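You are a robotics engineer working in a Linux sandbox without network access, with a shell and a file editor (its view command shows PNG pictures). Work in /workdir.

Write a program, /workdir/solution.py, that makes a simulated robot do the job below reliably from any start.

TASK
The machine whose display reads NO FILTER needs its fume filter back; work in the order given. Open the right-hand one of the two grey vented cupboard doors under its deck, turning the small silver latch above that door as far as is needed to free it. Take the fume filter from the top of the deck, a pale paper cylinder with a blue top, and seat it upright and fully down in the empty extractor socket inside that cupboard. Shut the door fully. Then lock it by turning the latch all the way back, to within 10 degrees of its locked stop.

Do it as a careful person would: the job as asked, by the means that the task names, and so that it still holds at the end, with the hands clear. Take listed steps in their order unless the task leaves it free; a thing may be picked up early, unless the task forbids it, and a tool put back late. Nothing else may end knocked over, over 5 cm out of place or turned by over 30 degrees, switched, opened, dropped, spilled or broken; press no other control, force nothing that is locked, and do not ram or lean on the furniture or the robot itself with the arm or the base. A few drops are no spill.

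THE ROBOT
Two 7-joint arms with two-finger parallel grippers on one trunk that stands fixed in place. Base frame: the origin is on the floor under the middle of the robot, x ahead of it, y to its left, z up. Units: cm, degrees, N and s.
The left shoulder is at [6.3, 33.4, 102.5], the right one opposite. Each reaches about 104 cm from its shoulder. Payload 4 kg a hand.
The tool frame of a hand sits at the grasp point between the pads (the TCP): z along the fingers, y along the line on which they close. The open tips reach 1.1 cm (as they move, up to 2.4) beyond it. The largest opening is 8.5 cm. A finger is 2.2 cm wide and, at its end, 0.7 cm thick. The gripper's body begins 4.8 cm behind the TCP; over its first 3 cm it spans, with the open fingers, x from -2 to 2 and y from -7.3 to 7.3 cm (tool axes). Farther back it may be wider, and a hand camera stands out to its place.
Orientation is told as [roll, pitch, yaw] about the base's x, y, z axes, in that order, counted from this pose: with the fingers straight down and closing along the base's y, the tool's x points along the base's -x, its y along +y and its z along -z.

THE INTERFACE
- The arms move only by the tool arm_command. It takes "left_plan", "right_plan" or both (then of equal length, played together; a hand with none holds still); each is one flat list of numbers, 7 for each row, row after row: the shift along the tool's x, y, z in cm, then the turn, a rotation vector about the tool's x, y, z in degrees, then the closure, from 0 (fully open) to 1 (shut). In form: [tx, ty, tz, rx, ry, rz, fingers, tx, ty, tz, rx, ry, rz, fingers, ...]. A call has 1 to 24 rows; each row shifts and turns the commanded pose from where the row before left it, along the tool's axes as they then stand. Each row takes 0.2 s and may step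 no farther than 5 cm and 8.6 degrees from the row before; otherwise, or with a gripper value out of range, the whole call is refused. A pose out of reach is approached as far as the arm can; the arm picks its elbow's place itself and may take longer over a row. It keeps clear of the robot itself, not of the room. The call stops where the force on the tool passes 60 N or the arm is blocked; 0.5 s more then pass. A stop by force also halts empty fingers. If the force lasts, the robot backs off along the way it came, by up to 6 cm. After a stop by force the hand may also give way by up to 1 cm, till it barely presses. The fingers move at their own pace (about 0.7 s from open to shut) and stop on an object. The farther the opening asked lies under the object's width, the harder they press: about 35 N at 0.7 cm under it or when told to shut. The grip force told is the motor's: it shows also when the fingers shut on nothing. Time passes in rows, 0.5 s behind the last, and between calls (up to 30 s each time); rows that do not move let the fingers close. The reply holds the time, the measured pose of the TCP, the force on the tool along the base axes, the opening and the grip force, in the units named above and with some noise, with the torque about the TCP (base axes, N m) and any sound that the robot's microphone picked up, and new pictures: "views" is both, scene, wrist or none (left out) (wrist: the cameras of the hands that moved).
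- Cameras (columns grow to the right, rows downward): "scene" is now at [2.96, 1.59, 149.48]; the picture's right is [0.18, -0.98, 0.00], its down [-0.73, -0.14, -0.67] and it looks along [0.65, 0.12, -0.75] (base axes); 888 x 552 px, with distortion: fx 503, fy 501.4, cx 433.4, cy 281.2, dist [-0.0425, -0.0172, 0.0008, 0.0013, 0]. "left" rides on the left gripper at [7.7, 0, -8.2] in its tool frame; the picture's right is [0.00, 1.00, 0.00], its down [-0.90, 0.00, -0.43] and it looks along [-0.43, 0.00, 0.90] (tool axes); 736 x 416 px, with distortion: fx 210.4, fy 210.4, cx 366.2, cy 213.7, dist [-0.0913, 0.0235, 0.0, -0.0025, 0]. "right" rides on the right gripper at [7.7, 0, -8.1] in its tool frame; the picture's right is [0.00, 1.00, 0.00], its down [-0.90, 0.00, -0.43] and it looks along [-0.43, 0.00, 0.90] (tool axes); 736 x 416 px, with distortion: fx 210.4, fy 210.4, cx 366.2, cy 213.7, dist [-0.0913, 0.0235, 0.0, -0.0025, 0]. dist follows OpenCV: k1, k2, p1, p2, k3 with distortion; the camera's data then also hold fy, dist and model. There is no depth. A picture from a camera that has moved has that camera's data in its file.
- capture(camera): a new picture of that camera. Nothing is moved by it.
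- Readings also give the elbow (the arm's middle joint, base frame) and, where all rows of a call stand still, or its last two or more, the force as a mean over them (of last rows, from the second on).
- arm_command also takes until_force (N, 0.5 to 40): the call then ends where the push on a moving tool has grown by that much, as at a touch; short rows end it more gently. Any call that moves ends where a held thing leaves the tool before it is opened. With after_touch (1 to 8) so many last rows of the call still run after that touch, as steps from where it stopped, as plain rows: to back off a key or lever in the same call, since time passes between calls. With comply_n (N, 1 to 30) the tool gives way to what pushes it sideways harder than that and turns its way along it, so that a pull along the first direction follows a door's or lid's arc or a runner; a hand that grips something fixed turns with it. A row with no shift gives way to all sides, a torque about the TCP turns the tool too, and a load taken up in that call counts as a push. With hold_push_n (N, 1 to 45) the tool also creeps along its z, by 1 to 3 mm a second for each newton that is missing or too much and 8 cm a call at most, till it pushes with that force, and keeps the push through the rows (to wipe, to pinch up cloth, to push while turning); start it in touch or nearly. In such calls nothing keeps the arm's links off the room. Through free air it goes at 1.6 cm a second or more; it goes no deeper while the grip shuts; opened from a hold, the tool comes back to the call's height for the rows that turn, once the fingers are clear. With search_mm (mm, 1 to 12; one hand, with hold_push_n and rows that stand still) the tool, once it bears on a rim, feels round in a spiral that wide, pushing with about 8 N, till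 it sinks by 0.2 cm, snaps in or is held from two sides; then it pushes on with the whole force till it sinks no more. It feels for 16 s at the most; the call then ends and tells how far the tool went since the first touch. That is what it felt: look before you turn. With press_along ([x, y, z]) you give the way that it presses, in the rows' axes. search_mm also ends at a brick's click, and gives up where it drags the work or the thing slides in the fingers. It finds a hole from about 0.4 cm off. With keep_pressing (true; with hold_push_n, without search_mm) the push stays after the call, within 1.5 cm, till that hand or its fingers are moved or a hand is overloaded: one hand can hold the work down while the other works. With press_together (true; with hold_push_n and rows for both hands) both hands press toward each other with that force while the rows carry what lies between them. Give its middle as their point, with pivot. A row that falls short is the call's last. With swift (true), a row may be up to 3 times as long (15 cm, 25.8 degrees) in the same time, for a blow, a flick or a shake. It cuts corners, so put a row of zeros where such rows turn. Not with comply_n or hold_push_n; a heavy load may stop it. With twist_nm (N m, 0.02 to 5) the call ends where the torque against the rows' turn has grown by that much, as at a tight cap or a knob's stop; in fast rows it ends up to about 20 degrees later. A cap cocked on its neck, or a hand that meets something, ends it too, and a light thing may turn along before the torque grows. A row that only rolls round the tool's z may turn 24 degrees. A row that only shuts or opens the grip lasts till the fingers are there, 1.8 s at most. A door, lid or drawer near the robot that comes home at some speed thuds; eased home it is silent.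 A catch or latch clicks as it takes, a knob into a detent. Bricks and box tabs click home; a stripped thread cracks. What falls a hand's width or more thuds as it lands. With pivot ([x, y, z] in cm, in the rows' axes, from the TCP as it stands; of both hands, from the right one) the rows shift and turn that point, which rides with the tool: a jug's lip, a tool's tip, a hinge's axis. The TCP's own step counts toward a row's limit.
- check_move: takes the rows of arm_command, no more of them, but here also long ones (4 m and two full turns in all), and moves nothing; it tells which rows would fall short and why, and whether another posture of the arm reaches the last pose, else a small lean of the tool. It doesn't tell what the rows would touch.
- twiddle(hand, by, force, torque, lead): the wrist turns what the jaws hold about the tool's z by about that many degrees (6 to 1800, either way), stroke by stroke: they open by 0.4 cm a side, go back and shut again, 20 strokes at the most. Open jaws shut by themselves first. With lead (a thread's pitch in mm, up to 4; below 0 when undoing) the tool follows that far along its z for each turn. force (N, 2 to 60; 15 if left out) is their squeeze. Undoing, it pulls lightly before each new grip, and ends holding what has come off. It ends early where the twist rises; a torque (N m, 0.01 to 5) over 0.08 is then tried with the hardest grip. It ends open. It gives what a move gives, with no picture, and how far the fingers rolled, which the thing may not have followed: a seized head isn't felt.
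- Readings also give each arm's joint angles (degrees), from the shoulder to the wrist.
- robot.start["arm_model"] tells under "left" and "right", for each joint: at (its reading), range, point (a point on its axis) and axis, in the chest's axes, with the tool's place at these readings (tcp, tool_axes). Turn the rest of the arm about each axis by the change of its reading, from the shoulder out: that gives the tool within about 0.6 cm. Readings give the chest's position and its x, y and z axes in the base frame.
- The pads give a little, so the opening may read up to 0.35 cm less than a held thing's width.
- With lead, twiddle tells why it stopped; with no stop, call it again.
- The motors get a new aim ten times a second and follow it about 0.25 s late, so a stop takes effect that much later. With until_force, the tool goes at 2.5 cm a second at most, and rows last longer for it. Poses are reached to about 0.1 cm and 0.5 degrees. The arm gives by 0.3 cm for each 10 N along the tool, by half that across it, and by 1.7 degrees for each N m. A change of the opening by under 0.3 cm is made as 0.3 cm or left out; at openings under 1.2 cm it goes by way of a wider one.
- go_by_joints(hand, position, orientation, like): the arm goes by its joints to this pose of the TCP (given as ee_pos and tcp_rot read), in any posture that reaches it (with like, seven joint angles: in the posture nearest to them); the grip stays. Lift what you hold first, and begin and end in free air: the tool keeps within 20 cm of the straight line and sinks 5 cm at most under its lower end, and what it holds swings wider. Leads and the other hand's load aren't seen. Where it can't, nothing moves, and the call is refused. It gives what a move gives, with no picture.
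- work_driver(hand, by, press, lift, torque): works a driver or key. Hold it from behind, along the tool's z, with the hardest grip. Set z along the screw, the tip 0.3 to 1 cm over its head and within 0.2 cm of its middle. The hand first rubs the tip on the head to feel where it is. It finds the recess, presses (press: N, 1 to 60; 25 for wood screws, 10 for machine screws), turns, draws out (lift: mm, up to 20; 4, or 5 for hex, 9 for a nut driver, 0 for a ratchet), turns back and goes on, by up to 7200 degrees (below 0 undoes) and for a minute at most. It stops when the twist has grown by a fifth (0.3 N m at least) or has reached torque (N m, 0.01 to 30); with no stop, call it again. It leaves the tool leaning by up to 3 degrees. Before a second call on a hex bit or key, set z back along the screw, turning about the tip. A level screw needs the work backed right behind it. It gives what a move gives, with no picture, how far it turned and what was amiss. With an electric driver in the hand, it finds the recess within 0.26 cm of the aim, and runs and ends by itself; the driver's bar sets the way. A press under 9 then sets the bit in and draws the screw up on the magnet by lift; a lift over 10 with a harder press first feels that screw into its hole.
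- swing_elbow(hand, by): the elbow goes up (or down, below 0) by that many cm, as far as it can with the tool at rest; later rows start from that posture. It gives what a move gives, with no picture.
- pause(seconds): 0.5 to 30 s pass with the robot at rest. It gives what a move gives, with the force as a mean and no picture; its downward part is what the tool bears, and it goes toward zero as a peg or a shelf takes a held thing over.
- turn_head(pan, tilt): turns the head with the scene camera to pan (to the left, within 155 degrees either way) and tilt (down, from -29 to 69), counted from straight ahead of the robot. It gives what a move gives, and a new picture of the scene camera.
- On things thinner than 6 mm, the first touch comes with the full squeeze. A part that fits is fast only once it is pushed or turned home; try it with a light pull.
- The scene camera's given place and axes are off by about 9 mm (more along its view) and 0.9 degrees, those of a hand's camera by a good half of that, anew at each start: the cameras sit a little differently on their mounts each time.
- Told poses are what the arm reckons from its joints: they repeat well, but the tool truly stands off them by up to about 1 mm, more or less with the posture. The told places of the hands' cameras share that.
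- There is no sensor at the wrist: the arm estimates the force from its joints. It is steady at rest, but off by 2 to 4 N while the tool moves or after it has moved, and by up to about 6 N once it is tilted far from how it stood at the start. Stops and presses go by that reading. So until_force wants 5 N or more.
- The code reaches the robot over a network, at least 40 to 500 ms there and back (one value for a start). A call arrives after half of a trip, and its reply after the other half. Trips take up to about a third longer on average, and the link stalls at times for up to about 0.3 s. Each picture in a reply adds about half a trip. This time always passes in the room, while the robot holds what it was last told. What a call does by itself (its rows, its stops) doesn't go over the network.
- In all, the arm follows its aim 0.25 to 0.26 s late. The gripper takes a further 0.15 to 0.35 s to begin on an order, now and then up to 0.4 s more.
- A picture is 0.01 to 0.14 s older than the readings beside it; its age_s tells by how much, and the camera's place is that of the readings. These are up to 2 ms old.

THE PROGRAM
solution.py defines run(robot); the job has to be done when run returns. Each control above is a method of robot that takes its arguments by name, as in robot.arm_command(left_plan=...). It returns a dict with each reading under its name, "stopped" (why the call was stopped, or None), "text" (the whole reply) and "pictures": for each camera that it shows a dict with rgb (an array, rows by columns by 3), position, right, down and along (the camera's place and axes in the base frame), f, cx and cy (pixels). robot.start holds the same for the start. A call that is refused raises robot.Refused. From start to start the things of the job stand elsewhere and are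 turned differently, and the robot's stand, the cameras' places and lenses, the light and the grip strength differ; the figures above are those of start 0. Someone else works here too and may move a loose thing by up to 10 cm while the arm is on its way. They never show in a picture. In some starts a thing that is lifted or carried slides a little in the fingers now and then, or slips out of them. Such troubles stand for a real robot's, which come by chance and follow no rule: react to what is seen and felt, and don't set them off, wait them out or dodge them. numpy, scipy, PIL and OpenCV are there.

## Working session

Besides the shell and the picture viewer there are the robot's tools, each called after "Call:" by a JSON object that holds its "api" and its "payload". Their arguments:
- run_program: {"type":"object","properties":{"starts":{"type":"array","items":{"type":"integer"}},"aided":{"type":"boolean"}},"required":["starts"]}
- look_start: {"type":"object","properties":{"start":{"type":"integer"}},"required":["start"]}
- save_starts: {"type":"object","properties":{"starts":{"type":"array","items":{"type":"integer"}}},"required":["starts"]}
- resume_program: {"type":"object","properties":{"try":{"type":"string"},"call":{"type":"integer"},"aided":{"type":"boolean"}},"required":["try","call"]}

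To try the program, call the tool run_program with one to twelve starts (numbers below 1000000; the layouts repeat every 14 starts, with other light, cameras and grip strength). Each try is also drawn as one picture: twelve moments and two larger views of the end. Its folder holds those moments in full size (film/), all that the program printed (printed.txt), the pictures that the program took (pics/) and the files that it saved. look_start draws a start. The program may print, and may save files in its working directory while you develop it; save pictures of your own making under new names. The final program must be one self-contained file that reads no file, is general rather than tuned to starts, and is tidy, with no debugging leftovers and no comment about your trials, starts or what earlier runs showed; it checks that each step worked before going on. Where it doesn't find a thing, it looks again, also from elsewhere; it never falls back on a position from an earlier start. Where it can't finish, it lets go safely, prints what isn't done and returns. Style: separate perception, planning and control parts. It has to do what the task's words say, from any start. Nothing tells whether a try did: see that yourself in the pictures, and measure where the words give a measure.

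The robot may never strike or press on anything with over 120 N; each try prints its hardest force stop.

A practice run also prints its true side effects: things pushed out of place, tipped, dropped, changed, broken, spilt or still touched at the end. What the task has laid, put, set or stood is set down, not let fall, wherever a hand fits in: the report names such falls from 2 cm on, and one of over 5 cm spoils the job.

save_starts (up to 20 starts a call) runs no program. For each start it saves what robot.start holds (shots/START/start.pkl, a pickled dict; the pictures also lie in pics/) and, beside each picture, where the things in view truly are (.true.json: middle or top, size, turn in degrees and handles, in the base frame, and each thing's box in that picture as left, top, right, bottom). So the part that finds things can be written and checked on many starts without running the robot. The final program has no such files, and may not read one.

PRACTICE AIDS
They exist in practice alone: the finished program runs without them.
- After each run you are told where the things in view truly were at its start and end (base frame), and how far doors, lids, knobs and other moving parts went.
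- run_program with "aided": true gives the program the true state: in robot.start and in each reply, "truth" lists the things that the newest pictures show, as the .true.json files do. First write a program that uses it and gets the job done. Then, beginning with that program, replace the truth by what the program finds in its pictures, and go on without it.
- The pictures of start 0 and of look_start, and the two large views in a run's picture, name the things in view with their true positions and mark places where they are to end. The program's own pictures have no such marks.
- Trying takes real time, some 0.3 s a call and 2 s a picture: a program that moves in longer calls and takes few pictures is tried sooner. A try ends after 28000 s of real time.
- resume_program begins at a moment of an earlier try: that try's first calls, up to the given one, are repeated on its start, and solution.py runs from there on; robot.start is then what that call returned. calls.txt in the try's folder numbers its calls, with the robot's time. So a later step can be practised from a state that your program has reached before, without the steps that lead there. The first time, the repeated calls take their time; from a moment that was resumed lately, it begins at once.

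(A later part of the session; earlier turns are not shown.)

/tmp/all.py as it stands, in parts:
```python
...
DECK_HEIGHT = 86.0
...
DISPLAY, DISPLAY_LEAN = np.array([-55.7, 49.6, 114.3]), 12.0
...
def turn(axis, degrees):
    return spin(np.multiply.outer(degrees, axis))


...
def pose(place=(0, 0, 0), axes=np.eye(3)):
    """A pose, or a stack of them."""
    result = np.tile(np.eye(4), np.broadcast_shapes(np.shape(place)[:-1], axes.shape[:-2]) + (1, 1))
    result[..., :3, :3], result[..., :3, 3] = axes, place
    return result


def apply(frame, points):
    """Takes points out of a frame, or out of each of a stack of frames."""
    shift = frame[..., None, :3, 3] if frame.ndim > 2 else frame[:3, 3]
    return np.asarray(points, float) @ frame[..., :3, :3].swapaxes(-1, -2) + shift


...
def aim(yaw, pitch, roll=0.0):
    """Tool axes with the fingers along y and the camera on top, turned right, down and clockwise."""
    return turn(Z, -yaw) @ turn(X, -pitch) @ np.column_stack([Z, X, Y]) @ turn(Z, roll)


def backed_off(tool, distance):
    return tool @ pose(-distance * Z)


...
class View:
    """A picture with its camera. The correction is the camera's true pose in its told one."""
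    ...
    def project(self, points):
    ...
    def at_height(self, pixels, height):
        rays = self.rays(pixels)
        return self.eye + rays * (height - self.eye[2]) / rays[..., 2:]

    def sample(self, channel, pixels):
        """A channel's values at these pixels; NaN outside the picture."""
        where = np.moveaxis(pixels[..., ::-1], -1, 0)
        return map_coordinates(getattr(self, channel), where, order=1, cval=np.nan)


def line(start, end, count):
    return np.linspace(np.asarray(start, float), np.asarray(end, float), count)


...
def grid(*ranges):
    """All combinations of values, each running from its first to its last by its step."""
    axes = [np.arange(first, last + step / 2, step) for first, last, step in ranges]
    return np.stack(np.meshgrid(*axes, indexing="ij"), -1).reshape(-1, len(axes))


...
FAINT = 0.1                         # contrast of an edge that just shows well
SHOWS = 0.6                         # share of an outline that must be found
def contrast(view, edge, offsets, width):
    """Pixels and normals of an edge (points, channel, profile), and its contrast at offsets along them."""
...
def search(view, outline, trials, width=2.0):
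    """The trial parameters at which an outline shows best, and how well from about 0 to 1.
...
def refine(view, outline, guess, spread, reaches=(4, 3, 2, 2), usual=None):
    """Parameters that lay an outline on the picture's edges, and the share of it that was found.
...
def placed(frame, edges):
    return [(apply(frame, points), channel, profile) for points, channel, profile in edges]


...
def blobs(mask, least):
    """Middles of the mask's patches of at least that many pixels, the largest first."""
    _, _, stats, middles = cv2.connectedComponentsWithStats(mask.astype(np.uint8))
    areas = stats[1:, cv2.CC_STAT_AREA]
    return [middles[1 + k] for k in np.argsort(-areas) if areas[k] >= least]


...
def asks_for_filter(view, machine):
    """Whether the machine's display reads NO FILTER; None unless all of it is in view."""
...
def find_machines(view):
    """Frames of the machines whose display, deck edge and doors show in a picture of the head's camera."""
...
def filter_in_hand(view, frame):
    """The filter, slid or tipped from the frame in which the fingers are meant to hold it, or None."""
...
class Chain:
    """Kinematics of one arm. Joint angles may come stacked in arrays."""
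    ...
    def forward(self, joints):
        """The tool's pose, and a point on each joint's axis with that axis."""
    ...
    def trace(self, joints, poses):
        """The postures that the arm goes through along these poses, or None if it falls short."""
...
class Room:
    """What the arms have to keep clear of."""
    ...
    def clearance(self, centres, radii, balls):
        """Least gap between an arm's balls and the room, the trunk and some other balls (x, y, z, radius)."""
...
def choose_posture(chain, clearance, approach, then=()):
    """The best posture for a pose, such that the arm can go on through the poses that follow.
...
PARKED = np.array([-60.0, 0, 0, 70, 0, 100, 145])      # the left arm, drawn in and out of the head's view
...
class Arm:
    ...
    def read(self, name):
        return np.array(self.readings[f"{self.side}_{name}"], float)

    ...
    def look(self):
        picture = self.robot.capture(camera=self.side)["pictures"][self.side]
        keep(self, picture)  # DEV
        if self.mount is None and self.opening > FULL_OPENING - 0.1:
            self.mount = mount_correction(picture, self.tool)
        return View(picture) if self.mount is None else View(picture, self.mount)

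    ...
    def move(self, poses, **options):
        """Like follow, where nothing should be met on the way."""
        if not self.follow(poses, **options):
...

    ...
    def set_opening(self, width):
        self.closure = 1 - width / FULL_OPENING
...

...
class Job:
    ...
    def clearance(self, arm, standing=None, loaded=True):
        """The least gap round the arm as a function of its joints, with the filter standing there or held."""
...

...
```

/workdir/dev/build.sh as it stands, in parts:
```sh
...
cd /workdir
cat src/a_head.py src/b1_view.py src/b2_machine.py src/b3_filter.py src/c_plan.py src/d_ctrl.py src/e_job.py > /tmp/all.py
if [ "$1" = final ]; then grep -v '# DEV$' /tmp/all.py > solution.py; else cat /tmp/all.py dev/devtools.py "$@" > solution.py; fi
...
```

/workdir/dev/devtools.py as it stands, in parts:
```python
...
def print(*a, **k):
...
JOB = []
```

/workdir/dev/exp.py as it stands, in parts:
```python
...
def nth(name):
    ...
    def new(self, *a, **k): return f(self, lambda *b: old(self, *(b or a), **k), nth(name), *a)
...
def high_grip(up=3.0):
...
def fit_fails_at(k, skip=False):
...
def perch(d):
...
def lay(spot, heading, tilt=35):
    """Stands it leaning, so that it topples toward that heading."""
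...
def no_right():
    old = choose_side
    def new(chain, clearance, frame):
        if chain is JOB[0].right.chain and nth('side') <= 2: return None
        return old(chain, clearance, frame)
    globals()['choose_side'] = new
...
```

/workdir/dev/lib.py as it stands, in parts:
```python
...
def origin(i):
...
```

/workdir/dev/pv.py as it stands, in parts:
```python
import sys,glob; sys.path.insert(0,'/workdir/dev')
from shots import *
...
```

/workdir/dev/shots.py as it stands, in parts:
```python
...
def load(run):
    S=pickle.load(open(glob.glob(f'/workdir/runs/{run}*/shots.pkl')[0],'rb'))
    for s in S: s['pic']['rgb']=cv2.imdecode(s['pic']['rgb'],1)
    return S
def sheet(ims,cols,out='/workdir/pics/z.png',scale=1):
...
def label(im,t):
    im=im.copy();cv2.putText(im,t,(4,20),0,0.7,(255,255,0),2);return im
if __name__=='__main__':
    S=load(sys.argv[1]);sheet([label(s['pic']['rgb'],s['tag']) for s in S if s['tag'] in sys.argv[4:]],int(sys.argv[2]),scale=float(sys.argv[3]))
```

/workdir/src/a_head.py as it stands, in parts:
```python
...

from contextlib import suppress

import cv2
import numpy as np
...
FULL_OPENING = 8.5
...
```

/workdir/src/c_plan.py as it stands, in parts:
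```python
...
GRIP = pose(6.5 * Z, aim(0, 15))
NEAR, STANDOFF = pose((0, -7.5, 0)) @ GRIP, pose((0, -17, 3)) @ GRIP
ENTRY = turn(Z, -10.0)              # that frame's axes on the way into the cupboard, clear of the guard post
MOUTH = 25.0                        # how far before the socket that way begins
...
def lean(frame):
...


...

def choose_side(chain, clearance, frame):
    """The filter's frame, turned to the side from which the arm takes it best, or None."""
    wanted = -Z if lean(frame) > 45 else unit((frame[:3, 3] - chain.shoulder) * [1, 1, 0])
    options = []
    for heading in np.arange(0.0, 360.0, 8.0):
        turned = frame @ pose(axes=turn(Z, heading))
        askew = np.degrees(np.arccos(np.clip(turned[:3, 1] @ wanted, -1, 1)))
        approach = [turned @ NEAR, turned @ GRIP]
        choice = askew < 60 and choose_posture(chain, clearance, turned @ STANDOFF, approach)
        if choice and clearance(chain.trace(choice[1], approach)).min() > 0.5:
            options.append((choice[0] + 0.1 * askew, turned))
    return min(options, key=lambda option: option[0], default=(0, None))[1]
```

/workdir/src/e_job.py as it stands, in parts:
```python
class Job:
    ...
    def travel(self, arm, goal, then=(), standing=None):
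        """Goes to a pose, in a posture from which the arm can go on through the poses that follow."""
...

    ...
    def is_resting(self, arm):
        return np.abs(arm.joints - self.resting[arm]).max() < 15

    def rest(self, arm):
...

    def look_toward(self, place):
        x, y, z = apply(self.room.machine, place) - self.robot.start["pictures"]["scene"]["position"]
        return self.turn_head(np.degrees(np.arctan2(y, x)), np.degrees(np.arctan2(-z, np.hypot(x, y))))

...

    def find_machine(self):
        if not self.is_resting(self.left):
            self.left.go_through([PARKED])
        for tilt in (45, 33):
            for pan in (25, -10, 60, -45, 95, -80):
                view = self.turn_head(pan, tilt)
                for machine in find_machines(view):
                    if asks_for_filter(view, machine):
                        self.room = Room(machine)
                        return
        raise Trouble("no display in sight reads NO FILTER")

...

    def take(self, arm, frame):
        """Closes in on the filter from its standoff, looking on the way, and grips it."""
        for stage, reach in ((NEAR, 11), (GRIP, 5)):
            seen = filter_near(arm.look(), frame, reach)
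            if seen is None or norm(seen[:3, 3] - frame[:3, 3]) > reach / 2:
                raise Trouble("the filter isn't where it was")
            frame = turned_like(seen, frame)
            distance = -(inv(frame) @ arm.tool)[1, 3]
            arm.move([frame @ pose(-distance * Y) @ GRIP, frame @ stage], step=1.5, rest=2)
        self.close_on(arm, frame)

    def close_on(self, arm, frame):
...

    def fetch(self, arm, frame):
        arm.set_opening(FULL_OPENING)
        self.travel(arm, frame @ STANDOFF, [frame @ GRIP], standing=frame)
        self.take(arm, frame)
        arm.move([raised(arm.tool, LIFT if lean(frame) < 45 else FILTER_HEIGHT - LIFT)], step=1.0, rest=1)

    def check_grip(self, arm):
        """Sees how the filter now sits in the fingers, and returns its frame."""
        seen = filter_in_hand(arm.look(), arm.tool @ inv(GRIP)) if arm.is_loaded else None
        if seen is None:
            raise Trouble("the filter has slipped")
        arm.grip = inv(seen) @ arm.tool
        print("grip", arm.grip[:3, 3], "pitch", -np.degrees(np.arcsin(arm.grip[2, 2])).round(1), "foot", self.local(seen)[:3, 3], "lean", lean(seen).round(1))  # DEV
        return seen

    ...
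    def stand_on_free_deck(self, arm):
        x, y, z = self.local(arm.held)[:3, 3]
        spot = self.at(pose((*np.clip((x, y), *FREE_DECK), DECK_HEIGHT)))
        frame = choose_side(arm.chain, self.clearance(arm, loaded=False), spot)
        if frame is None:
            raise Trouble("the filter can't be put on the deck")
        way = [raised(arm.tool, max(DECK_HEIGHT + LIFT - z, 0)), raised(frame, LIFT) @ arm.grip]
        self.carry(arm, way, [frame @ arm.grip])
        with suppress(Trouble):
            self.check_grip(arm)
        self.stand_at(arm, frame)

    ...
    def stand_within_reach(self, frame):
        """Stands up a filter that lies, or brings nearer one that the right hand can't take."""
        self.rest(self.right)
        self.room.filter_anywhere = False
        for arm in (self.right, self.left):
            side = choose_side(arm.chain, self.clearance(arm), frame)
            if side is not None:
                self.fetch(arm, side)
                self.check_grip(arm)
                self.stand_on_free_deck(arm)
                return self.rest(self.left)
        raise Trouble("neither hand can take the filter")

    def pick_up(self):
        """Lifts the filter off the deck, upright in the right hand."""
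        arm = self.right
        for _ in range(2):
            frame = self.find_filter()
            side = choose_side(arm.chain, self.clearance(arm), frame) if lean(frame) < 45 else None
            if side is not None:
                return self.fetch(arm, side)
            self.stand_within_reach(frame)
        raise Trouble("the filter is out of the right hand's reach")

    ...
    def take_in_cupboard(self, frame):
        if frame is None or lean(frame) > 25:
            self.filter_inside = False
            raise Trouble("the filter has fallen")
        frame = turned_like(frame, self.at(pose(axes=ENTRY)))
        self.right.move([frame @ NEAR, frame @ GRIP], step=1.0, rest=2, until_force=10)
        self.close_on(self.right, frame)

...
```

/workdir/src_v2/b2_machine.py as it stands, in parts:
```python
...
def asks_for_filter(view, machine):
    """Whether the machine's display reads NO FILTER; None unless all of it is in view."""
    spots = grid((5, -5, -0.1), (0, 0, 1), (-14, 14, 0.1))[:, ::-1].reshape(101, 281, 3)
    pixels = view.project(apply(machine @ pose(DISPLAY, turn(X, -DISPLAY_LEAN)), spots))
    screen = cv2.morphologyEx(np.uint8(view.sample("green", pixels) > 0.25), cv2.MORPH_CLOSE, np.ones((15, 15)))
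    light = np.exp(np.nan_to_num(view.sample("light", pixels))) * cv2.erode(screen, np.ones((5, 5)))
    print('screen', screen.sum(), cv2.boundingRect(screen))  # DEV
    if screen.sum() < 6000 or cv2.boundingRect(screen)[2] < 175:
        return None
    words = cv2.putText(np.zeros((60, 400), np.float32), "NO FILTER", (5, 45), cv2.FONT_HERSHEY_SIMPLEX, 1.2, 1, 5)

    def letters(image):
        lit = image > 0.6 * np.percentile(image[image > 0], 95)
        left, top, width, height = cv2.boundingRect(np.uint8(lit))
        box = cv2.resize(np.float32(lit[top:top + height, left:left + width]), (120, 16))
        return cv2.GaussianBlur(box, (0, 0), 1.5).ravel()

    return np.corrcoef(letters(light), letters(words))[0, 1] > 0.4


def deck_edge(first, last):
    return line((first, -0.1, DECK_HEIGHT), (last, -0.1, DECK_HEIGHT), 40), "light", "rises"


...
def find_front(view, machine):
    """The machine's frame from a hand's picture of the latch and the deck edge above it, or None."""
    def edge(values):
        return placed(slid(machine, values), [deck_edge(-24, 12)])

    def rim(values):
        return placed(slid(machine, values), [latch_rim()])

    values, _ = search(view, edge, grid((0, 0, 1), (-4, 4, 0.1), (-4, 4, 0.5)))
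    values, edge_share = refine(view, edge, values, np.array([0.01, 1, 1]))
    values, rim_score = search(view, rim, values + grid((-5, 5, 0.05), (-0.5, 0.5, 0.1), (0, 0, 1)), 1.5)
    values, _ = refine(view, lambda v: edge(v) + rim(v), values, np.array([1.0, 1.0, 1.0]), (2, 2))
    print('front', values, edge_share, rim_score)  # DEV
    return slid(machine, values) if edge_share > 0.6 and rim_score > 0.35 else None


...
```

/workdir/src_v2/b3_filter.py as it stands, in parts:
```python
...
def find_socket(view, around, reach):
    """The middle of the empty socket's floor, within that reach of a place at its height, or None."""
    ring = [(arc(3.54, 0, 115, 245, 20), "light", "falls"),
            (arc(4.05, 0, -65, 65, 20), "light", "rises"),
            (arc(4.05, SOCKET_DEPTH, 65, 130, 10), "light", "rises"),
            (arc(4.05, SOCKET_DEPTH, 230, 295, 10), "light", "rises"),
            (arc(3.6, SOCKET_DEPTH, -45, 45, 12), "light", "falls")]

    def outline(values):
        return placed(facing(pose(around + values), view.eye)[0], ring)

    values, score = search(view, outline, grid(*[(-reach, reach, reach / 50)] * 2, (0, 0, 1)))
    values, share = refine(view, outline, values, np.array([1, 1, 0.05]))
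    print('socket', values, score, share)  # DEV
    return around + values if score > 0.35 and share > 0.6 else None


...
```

View /workdir/pics/z.png

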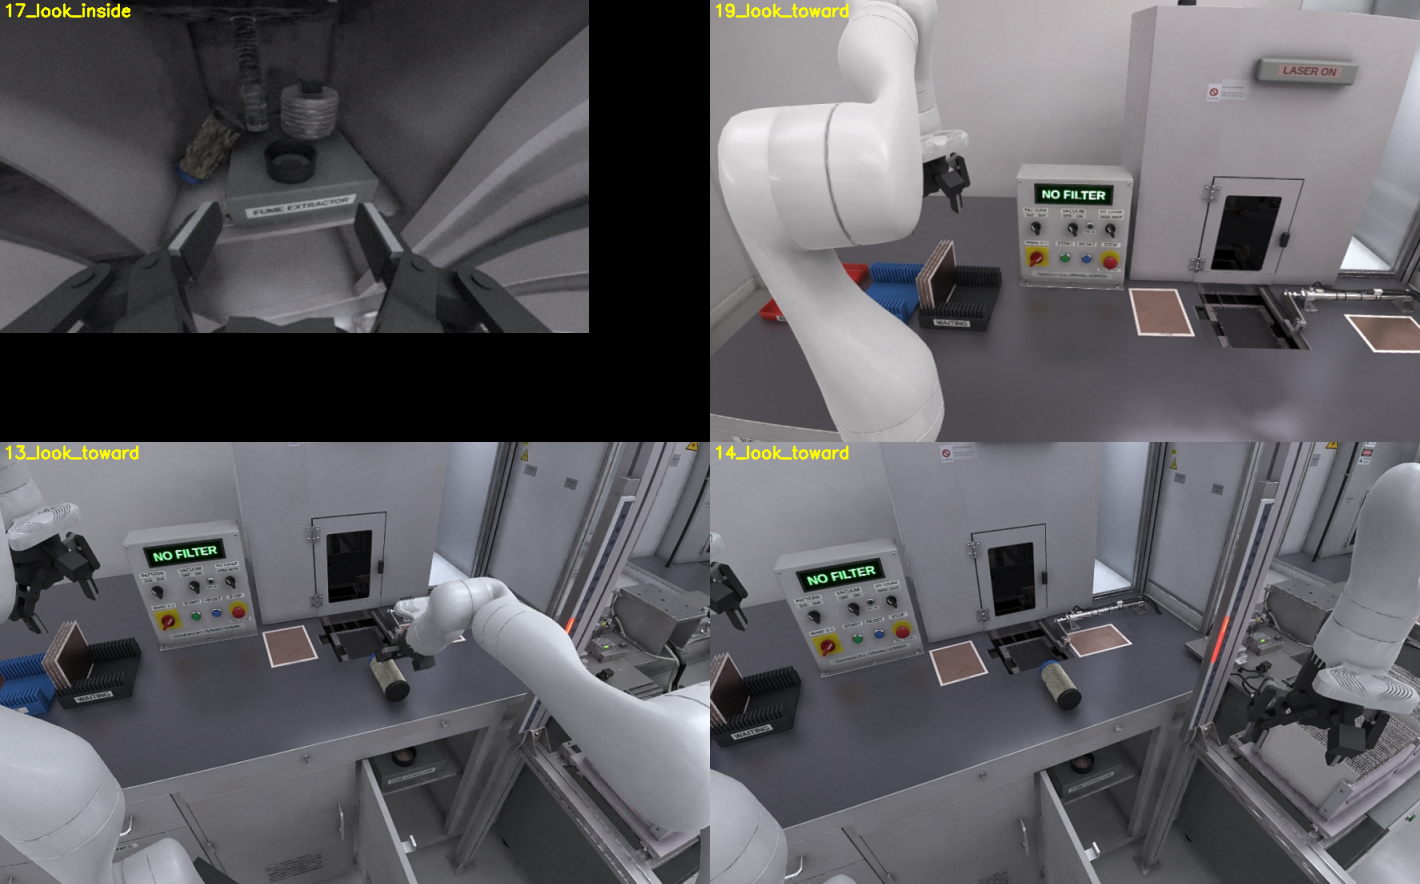

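```bash
cd /workdir; cat > dev/disp.py <<'EOF'
import sys,glob,pickle,re,numpy as np,cv2
sys.path.insert(0,'/workdir/dev')
from shots import sheet,label
src=''.join(open(f'/workdir/src/{n}.py').read() for n in('a_head','b1_view','b2_machine','b3_filter','c_plan'))
src='\n'.join(l for l in src.split('\n') if not l.endswith('# DEV'))
exec(src)
def scene_shots(pats):
    for pat in pats:
        for d in sorted(glob.glob(f'/workdir/runs/{pat}*/shots.pkl')):
            S=pickle.load(open(d,'rb')); L=open(d.replace('shots.pkl','log.txt')).read()
            M=[s['M'] for s in S if s['M'] is not None]
            for k,s in enumerate(S):
                if not s['tag'].endswith(('find_machine','look_toward')): continue
                s['pic']['rgb']=cv2.imdecode(s['pic']['rgb'],1)
                after=re.search(f"PIC {s['tag']}\n(.*)\n(.*)",L)
                done=bool(after and after.group(1).startswith('screen') and k>10 and 'start28' not in d and 'start25' not in d)
                yield d.split('/')[3]+' '+s['tag'],View(s['pic']),s['M'],not done
if __name__=='__main__':
    out=[]
    for name,view,M,asks in scene_shots(['010','011','012','013','014']):
        if M is None:
            ms=list(find_machines(view))
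            if not ms: print('no machine',name); continue
            M=ms[0]
        spots = grid((5, -5, -0.1), (0, 0, 1), (-14, 14, 0.1))[:, ::-1].reshape(101, 281, 3)
        pixels = view.project(apply(M @ pose(DISPLAY, turn(X, -DISPLAY_LEAN)), spots))
        out.append((name,asks,view.sample('green',pixels),view.sample('light',pixels),asks_for_filter(view,M)))
        if out[-1][-1]!=asks: print(name,asks,out[-1][-1])
    pickle.dump(out,open('/tmp/disp.pkl','wb')); print(len(out))
EOF
python3 dev/disp.py
cat > /tmp/b.py <<'EOF'
import pickle,numpy as np,cv2,sys
sys.path.insert(0,'/workdir/dev')
from shots import sheet,label
O=pickle.load(open('/tmp/disp.pkl','rb'))
words = cv2.putText(np.zeros((60, 400), np.float32), "NO FILTER", (5, 45), cv2.FONT_HERSHEY_SIMPLEX, 1.2, 1, 5)
def letters(image):
    lit = image > 0.6 * np.percentile(image[image > 0], 95)
    left, top, width, height = cv2.boundingRect(np.uint8(lit))
    box = cv2.resize(np.float32(lit[top:top + height, left:left + width]), (120, 16))
    return cv2.GaussianBlur(box, (0, 0), 1.5).ravel(),lit
R=[]
for name,asks,g,l,res in O:
    screen = cv2.morphologyEx(np.uint8(g > 0.25), cv2.MORPH_CLOSE, np.ones((15, 15)))
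    light = np.exp(np.nan_to_num(l)) * cv2.erode(screen, np.ones((5, 5)))
    if screen.sum()<6000: continue
    a,lit=letters(light)
    R.append((np.corrcoef(a,letters(words)[0])[0,1],asks,name,lit,light))
print(sorted(round(r[0],2) for r in R if r[1])); print(sorted(round(r[0],2) for r in R if not r[1]))
bad=sorted([r for r in R if r[1]],key=lambda r:r[0])[:6]+sorted([r for r in R if not r[1]],key=lambda r:-r[0])[:3]
sheet([label(np.uint8(np.dstack([np.vstack([r[3]*255,np.clip(r[4],0,255)])]*3)),r[2][4:16]) for r in bad],3)
EOF
python3 /tmp/b.py
```

```text
no machine 011_start12 0_find_machine
no machine 011_start12 1_find_machine
014_start28 19_look_toward True False
172
[np.float64(0.29), np.float64(0.5), np.float64(0.5), np.float64(0.61), np.float64(0.62), np.float64(0.63), np.float64(0.63), np.float64(0.63), np.float64(0.63), np.float64(0.64), np.float64(0.64), np.float64(0.64), np.float64(0.64), np.float64(0.64), np.float64(0.65), np.float64(0.65), np.float64(0.65), np.float64(0.65), np.float64(0.65), np.float64(0.65), np.float64(0.65), np.float64(0.65), np.float64(0.65), np.float64(0.66), np.float64(0.66), np.float64(0.66), np.float64(0.66), np.float64(0.66), np.float64(0.66), np.float64(0.66), np.float64(0.66), np.float64(0.66), np.float64(0.66), np.float64(0.66), np.float64(0.66), np.float64(0.66), np.float64(0.66), np.float64(0.66), np.float64(0.66), np.float64(0.67), np.float64(0.67), np.float64(0.67), np.float64(0.67), np.float64(0.67), np.float64(0.67), np.float64(0.67), np.float64(0.67), np.float64(0.67), np.float64(0.67), np.float64(0.67), np.float64(0.67), np.float64(0.68), np.float64(0.68), np.float64(0.68), np.float64(0.68), np.float64(0.68), np.float64(0.68), np.float64(0.68), np.float64(0.68), np.float64(0.68), np.float64(0.68), np.float64(0.68),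 np.float64(0.68), np.float64(0.68), np.float64(0.68), np.float64(0.68), np.float64(0.68), np.float64(0.68), np.float64(0.68), np.float64(0.69), np.float64(0.69), np.float64(0.69), np.float64(0.69), np.float64(0.69), np.float64(0.69), np.float64(0.69), np.float64(0.69), np.float64(0.69), np.float64(0.69), np.float64(0.69), np.float64(0.69), np.float64(0.69), np.float64(0.69), np.float64(0.69), np.float64(0.69), np.float64(0.69), np.float64(0.69), np.float64(0.69), np.float64(0.7), np.float64(0.7), np.float64(0.7), np.float64(0.7), np.float64(0.7), np.float64(0.7), np.float64(0.7), np.float64(0.7), np.float64(0.7), np.float64(0.7), np.float64(0.7), np.float64(0.7), np.float64(0.7), np.float64(0.7), np.float64(0.7), np.float64(0.7), np.float64(0.7), np.float64(0.71), np.float64(0.71), np.float64(0.71), np.float64(0.71), np.float64(0.71), np.float64(0.71), np.float64(0.71), np.float64(0.71), np.float64(0.71), np.float64(0.71), np.float64(0.71), np.float64(0.71), np.float64(0.71), np.float64(0.71), np.float64(0.71), np.float64(0.71), np.float64(0.72), np.float64(0.72), np.float64(0.73), np.float64(0.73), np.float64(0.73), np.float64(0.73), np.float64(0.73), np.float64(0.73), np.float64(0.73), np.float64(0.73), np.float64(0.73), np.float64(0.73), np.float64(0.73), np.float64(0.73), np.float64(0.73), np.float64(0.73), np.float64(0.73), np.float64(0.73), np.float64(0.73), np.float64(0.73), np.float64(0.74), np.float64(0.74)]
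[np.float64(-0.03), np.float64(-0.02), np.float64(-0.02), np.float64(0.0), np.float64(0.02), np.float64(0.02), np.float64(0.02), np.float64(0.03), np.float64(0.03), np.float64(0.04), np.float64(0.04), np.float64(0.04), np.float64(0.05), np.float64(0.05), np.float64(0.05), np.float64(0.05), np.float64(0.06), np.float64(0.06), np.float64(0.08), np.float64(0.08), np.float64(0.09), np.float64(0.09), np.float64(0.09), np.float64(0.1), np.float64(0.1), np.float64(0.1), np.float64(0.11), np.float64(0.14), np.float64(0.15)]
```

View /workdir/pics/z.png

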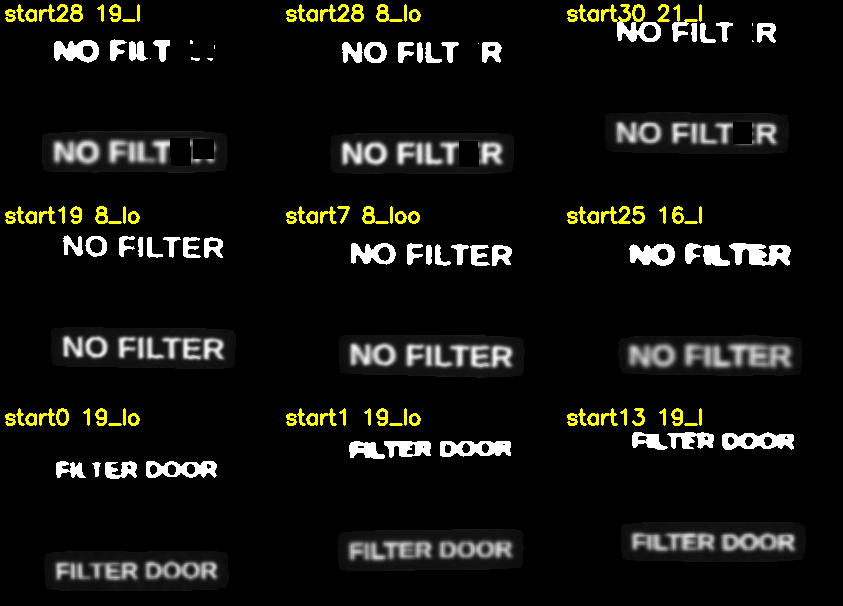

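```bash
cd /workdir; python3 - <<'EOF'
def edit(p,pairs):
    s=open(p).read()
    for a,b in pairs:
        assert s.count(a)==1,(p,s.count(a),a)
        s=s.replace(a,b)
    open(p,'w').write(s)
edit('src/b2_machine.py',[('''    screen = cv2.morphologyEx(np.uint8(view.sample("green", pixels) > 0.25), cv2.MORPH_CLOSE, np.ones((15, 15)))
    light = np.exp(np.nan_to_num(view.sample("light", pixels))) * cv2.erode(screen, np.ones((5, 5)))
    print('screen', screen.sum(), cv2.boundingRect(screen))  # DEV
    if screen.sum() < 6000 or cv2.boundingRect(screen)[2] < 175:
        return None
''','''    glow = cv2.morphologyEx(np.uint8(view.sample("green", pixels) > 0.25), cv2.MORPH_CLOSE, np.ones((15, 15)))
    patches = cv2.findContours(glow, cv2.RETR_EXTERNAL, cv2.CHAIN_APPROX_SIMPLE)[0]
    screen = cv2.drawContours(0 * glow, sorted(patches, key=cv2.contourArea)[-1:], -1, 1, cv2.FILLED)
    print('screen', screen.sum(), cv2.boundingRect(screen))  # DEV
    if screen.sum() < 6000 or cv2.boundingRect(screen)[2] < 175:
        return None
    light = np.exp(np.nan_to_num(view.sample("light", pixels))) * cv2.erode(screen, np.ones((5, 5)))
''')])
edit('src/e_job.py',[('''        return np.abs(arm.joints - self.resting[arm]).max() < 15
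''','''        return norm((arm.tool - arm.chain.forward(self.resting[arm])[0])[:3, 3]) < 5
''')])
EOF
python3 dev/disp.py
sed -i 's/^    screen = cv2.morph.*/    glow = cv2.morphologyEx(np.uint8(g > 0.25), cv2.MORPH_CLOSE, np.ones((15, 15))); patches = cv2.findContours(glow, cv2.RETR_EXTERNAL, cv2.CHAIN_APPROX_SIMPLE)[0]; screen = cv2.drawContours(0 * glow, sorted(patches, key=cv2.contourArea)[-1:], -1, 1, cv2.FILLED)/; s/^print(sorted.*/print(np.sort([r[0] for r in R if r[1]])[:6].round(2), np.sort([r[0] for r in R if not r[1]])[-4:].round(2))/' /tmp/b.py; python3 /tmp/b.py; grep -A3 "find_machine" runs/011_start12/log.txt | head -20; python3 dev/shots.py 011_start12 3 0.65 0_find_machine 1_find_machine 2_find_machine
```

```text
no machine 011_start12 0_find_machine
no machine 011_start12 1_find_machine
172
[0.6  0.61 0.62 0.63 0.63 0.63] [0.1  0.11 0.14 0.15]
STEP find_machine
  joints t 2.7 [-49.  12. -42.  76.  12.  98. 141.] off 0.8
  joints t 5.3 [-60.   0.   0.  70.   0. 100. 145.] off 4.7
PIC 0_find_machine
[   1.8     5.79 -102.88] 0.425 -0.037659373
PIC 1_find_machine
PIC 2_find_machine
[ -0.3    1.06 -45.8 ] 0.9 0.9999977
screen 8122 (47, 33, 188, 44)
STEP find_latch
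```

View /workdir/pics/z.png

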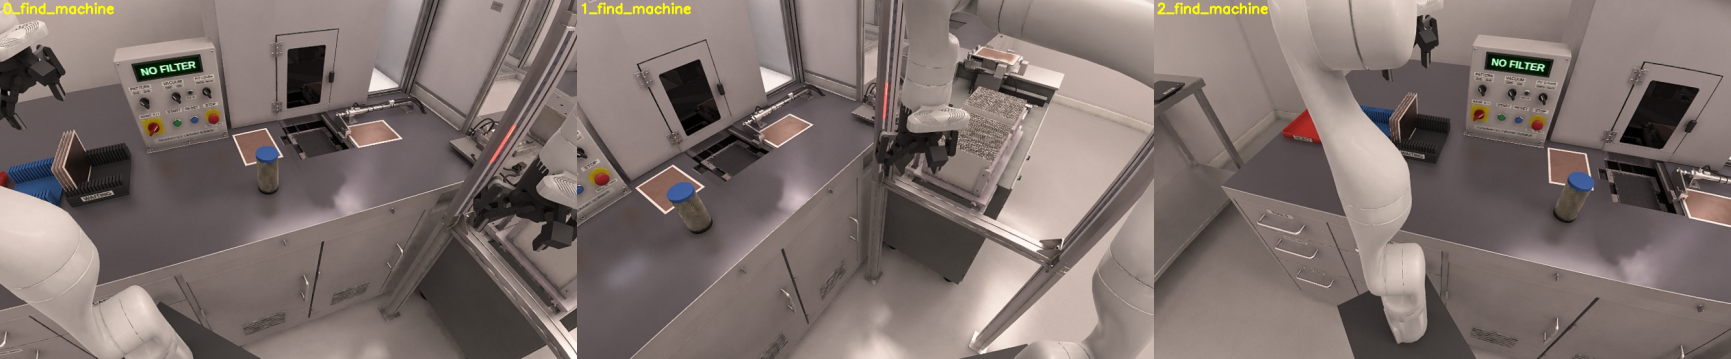

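```bash
cd /workdir; ls shots | wc -l; cat > /tmp/c.py <<'EOF'
import sys; sys.path.insert(0,'/workdir/dev')
exec(open('/workdir/dev/disp.py').read().split("if __name__")[0])
from lib import origin
np.set_printoptions(precision=2,suppress=True,linewidth=200)
V=[(n,v) for n,v,M,a in scene_shots(['010','011','012','013','014']) if 'find_machine' in n]
for d in sorted(glob.glob('shots/*/start.pkl')):
    V.append(('start'+d.split('/')[1]+' s',View(pickle.load(open(d,'rb'))['pictures']['scene'])))
def edges(kind):
    L=line((-70,-0.1,DECK_HEIGHT),(12,-0.1,DECK_HEIGHT),40)
    return {'rises':[(L,'light','rises')],'ridge':[(L,'light','ridge')],'both':[(L,'light','rises'),(L,'light','ridge')],'blue':[(L,'light','rises'),(L,'blue','falls')]}[kind]
res={}
for name,view in V:
    n=int(re.search(r'start(\d+)',name).group(1)); o=np.array(origin(n%14))[:2]
    lit = cv2.morphologyEx(np.uint8(view.green > 0.3), cv2.MORPH_CLOSE, np.ones((5, 11)))
    B=blobs(lit,400)
    if not B: continue
    display = pose(view.at_height(B[0], DISPLAY[2]))
    def frame(values):
        return display @ pose(axes=turn(Z, values[..., 2])) @ pose(values * [1, 1, 0] - DISPLAY)
    bearing = np.degrees(np.arctan2(*(display[:3, 3] - view.eye)[1::-1])) - 90
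    for kind,w,ys,a in (('rises',3,.5,1),('rises',3,.25,.5),('ridge',2,.25,.5),('both',2.5,.25,.5),('blue',3,.25,.5)):
        T=grid((0, 0, 1), (-10, 10, ys), (bearing - 60, bearing + 60, a))
        sc=np.concatenate([np.concatenate([np.tanh(contrast(view, e, np.zeros(1), w)[2][..., 0] / FAINT / 2) for e in placed(frame(b),edges(kind))], -1).mean(-1) for b in np.array_split(T,8)])
        F=frame(T); dy=np.sum((F[:,:2,3]-o)*np.array([.7071,.7071]),1)
        good=(np.abs(T[:,2]+45)<4)&(np.abs(dy)<5)
        res.setdefault((kind,ys),[]).append((sc[good].max()-sc[~good].max(),sc[good].max(),name))
for k,v in res.items():
    v.sort(); print(k,len(v),[(round(float(a),2),round(float(b),2),n[:16]) for a,b,n in v[:7]],'median',np.median([a for a,_,_ in v]).round(2))
EOF
python3 /tmp/c.py
```

```text
14
('rises', 0.5) 40 [(-0.11, 0.41, '011_start12 0_fi'), (0.05, 0.6, 'start6 s'), (0.06, 0.63, '011_start13 0_fi'), (0.12, 0.61, '014_start26 0_fi'), (0.21, 0.63, '012_start19 0_fi'), (0.24, 0.62, '011_start12 2_fi'), (0.26, 0.74, '011_start11 0_fi')] median 0.39
('rises', 0.25) 40 [(0.11, 0.68, '011_start13 0_fi'), (0.16, 0.76, 'start6 s'), (0.2, 0.73, '014_start26 0_fi'), (0.21, 0.73, '011_start12 0_fi'), (0.22, 0.63, '011_start12 2_fi'), (0.23, 0.7, '012_start19 0_fi'), (0.3, 0.92, '012_start15 0_fi')] median 0.42
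('ridge', 0.25) 40 [(0.44, 0.7, '012_start20 0_fi'), (0.5, 0.82, '012_start19 0_fi'), (0.52, 0.81, '011_start7 0_fin'), (0.53, 0.79, '011_start13 0_fi'), (0.54, 0.82, '014_start26 0_fi'), (0.54, 0.77, '014_start27 0_fi'), (0.55, 0.9, 'start6 s')] median 0.63
('both', 0.25) 40 [(0.11, 0.51, 'start6 s'), (0.12, 0.41, '011_start12 0_fi'), (0.14, 0.38, '011_start12 2_fi'), (0.15, 0.53, '011_start6 0_fin'), (0.16, 0.47, '011_start13 0_fi'), (0.21, 0.58, '012_start19 0_fi'), (0.22, 0.57, '011_start10 0_fi')] median 0.39
('blue', 0.25) 40 [(0.13, 0.47, '011_start13 0_fi'), (0.13, 0.45, 'start6 s'), (0.14, 0.46, '014_start26 0_fi'), (0.15, 0.44, '011_start12 0_fi'), (0.18, 0.56, '011_start11 0_fi'), (0.2, 0.44, '011_start6 0_fin'), (0.22, 0.4, '011_start12 2_fi')] median 0.31
```

```bash
cd /workdir; python3 - <<'EOF'
def edit(p,pairs):
    s=open(p).read()
    for a,b in pairs:
        assert s.count(a)==1,(p,s.count(a),a)
        s=s.replace(a,b)
    open(p,'w').write(s)
edit('src/b2_machine.py',[('''def deck_edge(first, last):
    return line((first, -0.1, DECK_HEIGHT), (last, -0.1, DECK_HEIGHT), 40), "light", "rises"
''','''def deck_edge(first, last, profile):
    return line((first, -0.1, DECK_HEIGHT), (last, -0.1, DECK_HEIGHT), 40), "light", profile
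'''),
('''        bearing = np.degrees(np.arctan2(*(display[:3, 3] - view.eye)[1::-1])) - 90
        values, _ = search(view, lambda v: placed(frame(v), [deck_edge(-70, 12)]),
                           grid((0, 0, 1), (-10, 10, 0.5), (bearing - 60, bearing + 60, 1)), 3.0)
        values, edge = refine(view, lambda v: placed(frame(v), [deck_edge(-70, 12)]), values, np.array([0.1, 2, 2]))
        values, gap = search(view, lambda v: placed(frame(v), [door_gap]),
                             values + grid((-9, 9, 0.15), (0, 0, 1), (0, 0, 1)), 3.0)
        print(values, edge, gap)  # DEV
        if edge > 0.6 and gap > 0.4:
''','''        def edge(values):
            return placed(frame(values), [deck_edge(-70, 12, "ridge")])

        def gap(values):
            return placed(frame(values), [door_gap])

        bearing = np.degrees(np.arctan2(*(display[:3, 3] - view.eye)[1::-1])) - 90
        values, _ = search(view, edge, grid((0, 0, 1), (-10, 10, 0.25), (bearing - 60, bearing + 60, 0.5)))
        values, edge_share = refine(view, edge, values, np.array([0.1, 2, 2]))
        values, gap_score = search(view, gap, values + grid((-9, 9, 0.15), (0, 0, 1), (0, 0, 1)), 3.0)
        print(values, edge_share, gap_score)  # DEV
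        if edge_share > SHOWS and gap_score > 0.4:
'''),('[deck_edge(-24, 12)]','[deck_edge(-24, 12, "rises")]'),('if edge_share > 0.6 and rim_score','if edge_share > SHOWS and rim_score')])
edit('src/b3_filter.py',[('score > 0.35 and share > 0.6','score > 0.35 and share > SHOWS')])
EOF
cat > /tmp/c.py <<'EOF'
import sys; sys.path.insert(0,'/workdir/dev')
exec(open('/workdir/dev/disp.py').read().split("if __name__")[0])
from lib import origin
np.set_printoptions(precision=2,suppress=True,linewidth=200)
V=[(n,v) for n,v,M,a in scene_shots(sys.argv[1:]) if 'find_machine' in n]
for d in sorted(glob.glob('shots/*/start.pkl')):
    V.append(('start'+d.split('/')[1]+' s',View(pickle.load(open(d,'rb'))['pictures']['scene'])))
E=[]
for name,view in V:
    n=int(re.search(r'start(\d+)',name).group(1)); o=np.array(origin(n%14))[:2]
    ms=[m for m in find_machines(view) if asks_for_filter(view,m)]
    if not ms: print('none',name,end='; '); continue
    M=ms[0]; E.append([*apply(inv(M),[*o,0])[:2],np.degrees(np.arctan2(M[1,0],M[0,0]))+45])
E=np.array(E); print(len(E),E.mean(0),E.std(0),E.min(0),E.max(0))
EOF
python3 /tmp/c.py 010 011 012 013 014
```

```text
none 011_start12 1_find_machine; none start10 s; none start11 s; none start12 s; none start13 s; none start2 s; none start3 s; none start4 s; none start5 s; none start7 s; none start8 s; none start9 s; 38 [ 0.03  0.48 -0.16] [0.61 1.08 0.52] [-1.5  -1.73 -1.54] [1.2  2.55 1.12]
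```

```bash
cd /workdir; cat > /tmp/d.py <<'EOF'
import sys; sys.path.insert(0,'/workdir/dev')
exec(open('/workdir/dev/disp.py').read().split("if __name__")[0])
from lib import origin
from multiprocessing import Pool
def side(chain, clearance, frame, pitch):
    G=pose(6.5*Z,aim(0,pitch))
    for heading in np.arange(0.0,360,8):
        turned = frame @ pose(axes=turn(Z, heading))
        askew = np.degrees(np.arccos(np.clip(turned[:3, 1] @ -Z, -1, 1)))
        app=[turned@backed_off(G,7.5),turned@G]
        choice = askew < 60 and choose_posture(chain, clearance, turned @ backed_off(G,15), app)
        if choice and clearance(chain.trace(choice[1], app)).min() > 0.5: return True
    return False
def work(n):
    st=pickle.load(open(f'shots/{n}/start.pkl','rb'))
    L,R=Chain(st,'left'),Chain(st,'right')
    M=pose((*origin(n)[:2],0),turn(Z,-45)); room=Room(M); room.door_angle=90; room.filter_anywhere=False
    rest={L:PARKED,R:np.array(st['right_joint angles'])}
    rng=np.random.default_rng(n); out=[]
    for k in range(6):
        x,y,h=rng.uniform(-32,8),rng.uniform(5,18),rng.uniform(0,360)
        fr=M@pose((x,y,89.2),turn(Z,h)@turn(X,-90))@pose(-7*Z)
        row=[n,x,y,h]
        for c,o in ((R,L),(L,R)):
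            balls=np.column_stack(o.balls(rest[o],8.5))
            cl=lambda j:room.clearance(*c.balls(j,8.5),balls)
            row+=[side(c,cl,fr,p) for p in (15,35,-15,-35)]
        out.append(row)
    return out
with Pool(4) as p: A=np.array(sum(p.map(work,range(14)),[]),float)
print(A[:,4:].mean(0).round(2))
ok=A[:,4:]>0
print('p15',(ok[:,0]|ok[:,4]).mean(),'right any',ok[:,:4].any(1).mean(),'left any',ok[:,4:].any(1).mean(),'any',ok.any(1).mean(), '15/-15',ok[:,[0,2,4,6]].any(1).mean(),'15/-35',ok[:,[0,3,4,7]].any(1).mean())
EOF
nproc; time python3 /tmp/d.py
```

```text
2
[0.1  0.25 0.14 0.31 0.58 0.49 0.63 0.54]
p15 0.5952380952380952 right any 0.5714285714285714 left any 0.9404761904761905 any 0.9880952380952381 15/-15 0.8452380952380952 15/-35 0.9047619047619048
real	0m29.519s
user	0m57.161s
sys	0m0.197s
```

```bash
cd /workdir; python3 - <<'EOF'
def edit(p,pairs):
    s=open(p).read()
    for a,b in pairs:
        assert s.count(a)==1,(p,s.count(a),a)
        s=s.replace(a,b)
    open(p,'w').write(s)
edit('src/c_plan.py',[('''NEAR, STANDOFF = pose((0, -7.5, 0)) @ GRIP, pose((0, -17, 3)) @ GRIP
''','''LOW_HAND_GRIP = pose(9 * Z, aim(0, -20))  # for a filter that lies with its cap away from the arm
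STANDOFF, NEAR = pose((0, -17, 3)), pose((0, -7.5, 0))  # shifts of a grip on the way to it
'''),
('def choose_side(chain, clearance, frame):','def choose_side(chain, clearance, frame, grip):'),
('''        approach = [turned @ NEAR, turned @ GRIP]
        choice = askew < 60 and choose_posture(chain, clearance, turned @ STANDOFF, approach)
''','''        approach = [turned @ NEAR @ grip, turned @ grip]
        choice = askew < 60 and choose_posture(chain, clearance, turned @ STANDOFF @ grip, approach)
''')])
edit('src/e_job.py',[('''    def take(self, arm, frame):
        """Closes in on the filter from its standoff, looking on the way, and grips it."""
        for stage, reach in ((NEAR, 11), (GRIP, 5)):
''','''    def close_in(self, arm, frame, grip):
        """Goes from the standoff to the filter, looking on the way. Returns the filter's frame."""
        for stage, reach in ((NEAR, 11), (pose(), 5)):
'''),
('''            arm.move([frame @ pose(-distance * Y) @ GRIP, frame @ stage], step=1.5, rest=2)
        self.close_on(arm, frame)
''','''            arm.move([frame @ pose(-distance * Y) @ grip, frame @ stage @ grip], step=1.5, rest=2)
        return frame
'''),
('''    def fetch(self, arm, frame):
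        arm.set_opening(FULL_OPENING)
        self.travel(arm, frame @ STANDOFF, [frame @ GRIP], standing=frame)
        self.take(arm, frame)
''','''    def fetch(self, arm, frame, grip):
        arm.set_opening(FULL_OPENING)
        self.travel(arm, frame @ STANDOFF @ grip, [frame @ grip], standing=frame)
        self.close_on(arm, self.close_in(arm, frame, grip))
'''),
('filter_in_hand(arm.look(), arm.tool @ inv(GRIP)) if','filter_in_hand(arm.look(), arm.held) if'),
('self.clearance(arm, loaded=False), spot)','self.clearance(arm, loaded=False), spot, arm.grip)'),
('''        for arm in (self.right, self.left):
            side = choose_side(arm.chain, self.clearance(arm), frame)
            if side is not None:
                self.fetch(arm, side)
''','''        for grip, arm in product((GRIP, LOW_HAND_GRIP), (self.right, self.left)):
            side = choose_side(arm.chain, self.clearance(arm), frame, grip)
            if side is not None:
                self.fetch(arm, side, grip)
'''),
('self.clearance(arm), frame) if lean(frame) < 45','self.clearance(arm), frame, GRIP) if lean(frame) < 45'),
('return self.fetch(arm, side)','return self.fetch(arm, side, GRIP)'),
('[frame @ NEAR, frame @ GRIP]','[frame @ NEAR @ GRIP, frame @ GRIP]'),
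])
edit('src/a_head.py',[('from contextlib import suppress\n','from contextlib import suppress\nfrom itertools import product\n')])
edit('dev/exp.py',[('''def new(chain, clearance, frame):
        if chain is JOB[0].right.chain and nth('side') <= 2: return None
        return old(chain, clearance, frame)''','''def new(chain, clearance, frame, grip):
        if chain is JOB[0].right.chain and nth('side') <= 2: return None
        return old(chain, clearance, frame, grip)''')])
EOF
cat > /tmp/e1.py <<'EOF'
def EXP():
    n = int(os.getcwd().split('start')[-1])
    if n == 25: high_grip(2.5); fit_fails_at(3, True)
    if n == 28: perch((0.4, 0.5, 0))
    if n == 30: lay((-15, 6), 25)
    if n == 32: lay((-10, 6), 0)
    if n == 33: lay((-10, 6), -40)
    if n == 34: lay((-15, 22), 170, 27)
EOF
dev/build.sh dev/exp.py /tmp/e1.py
```

```text
1452 solution.py
```

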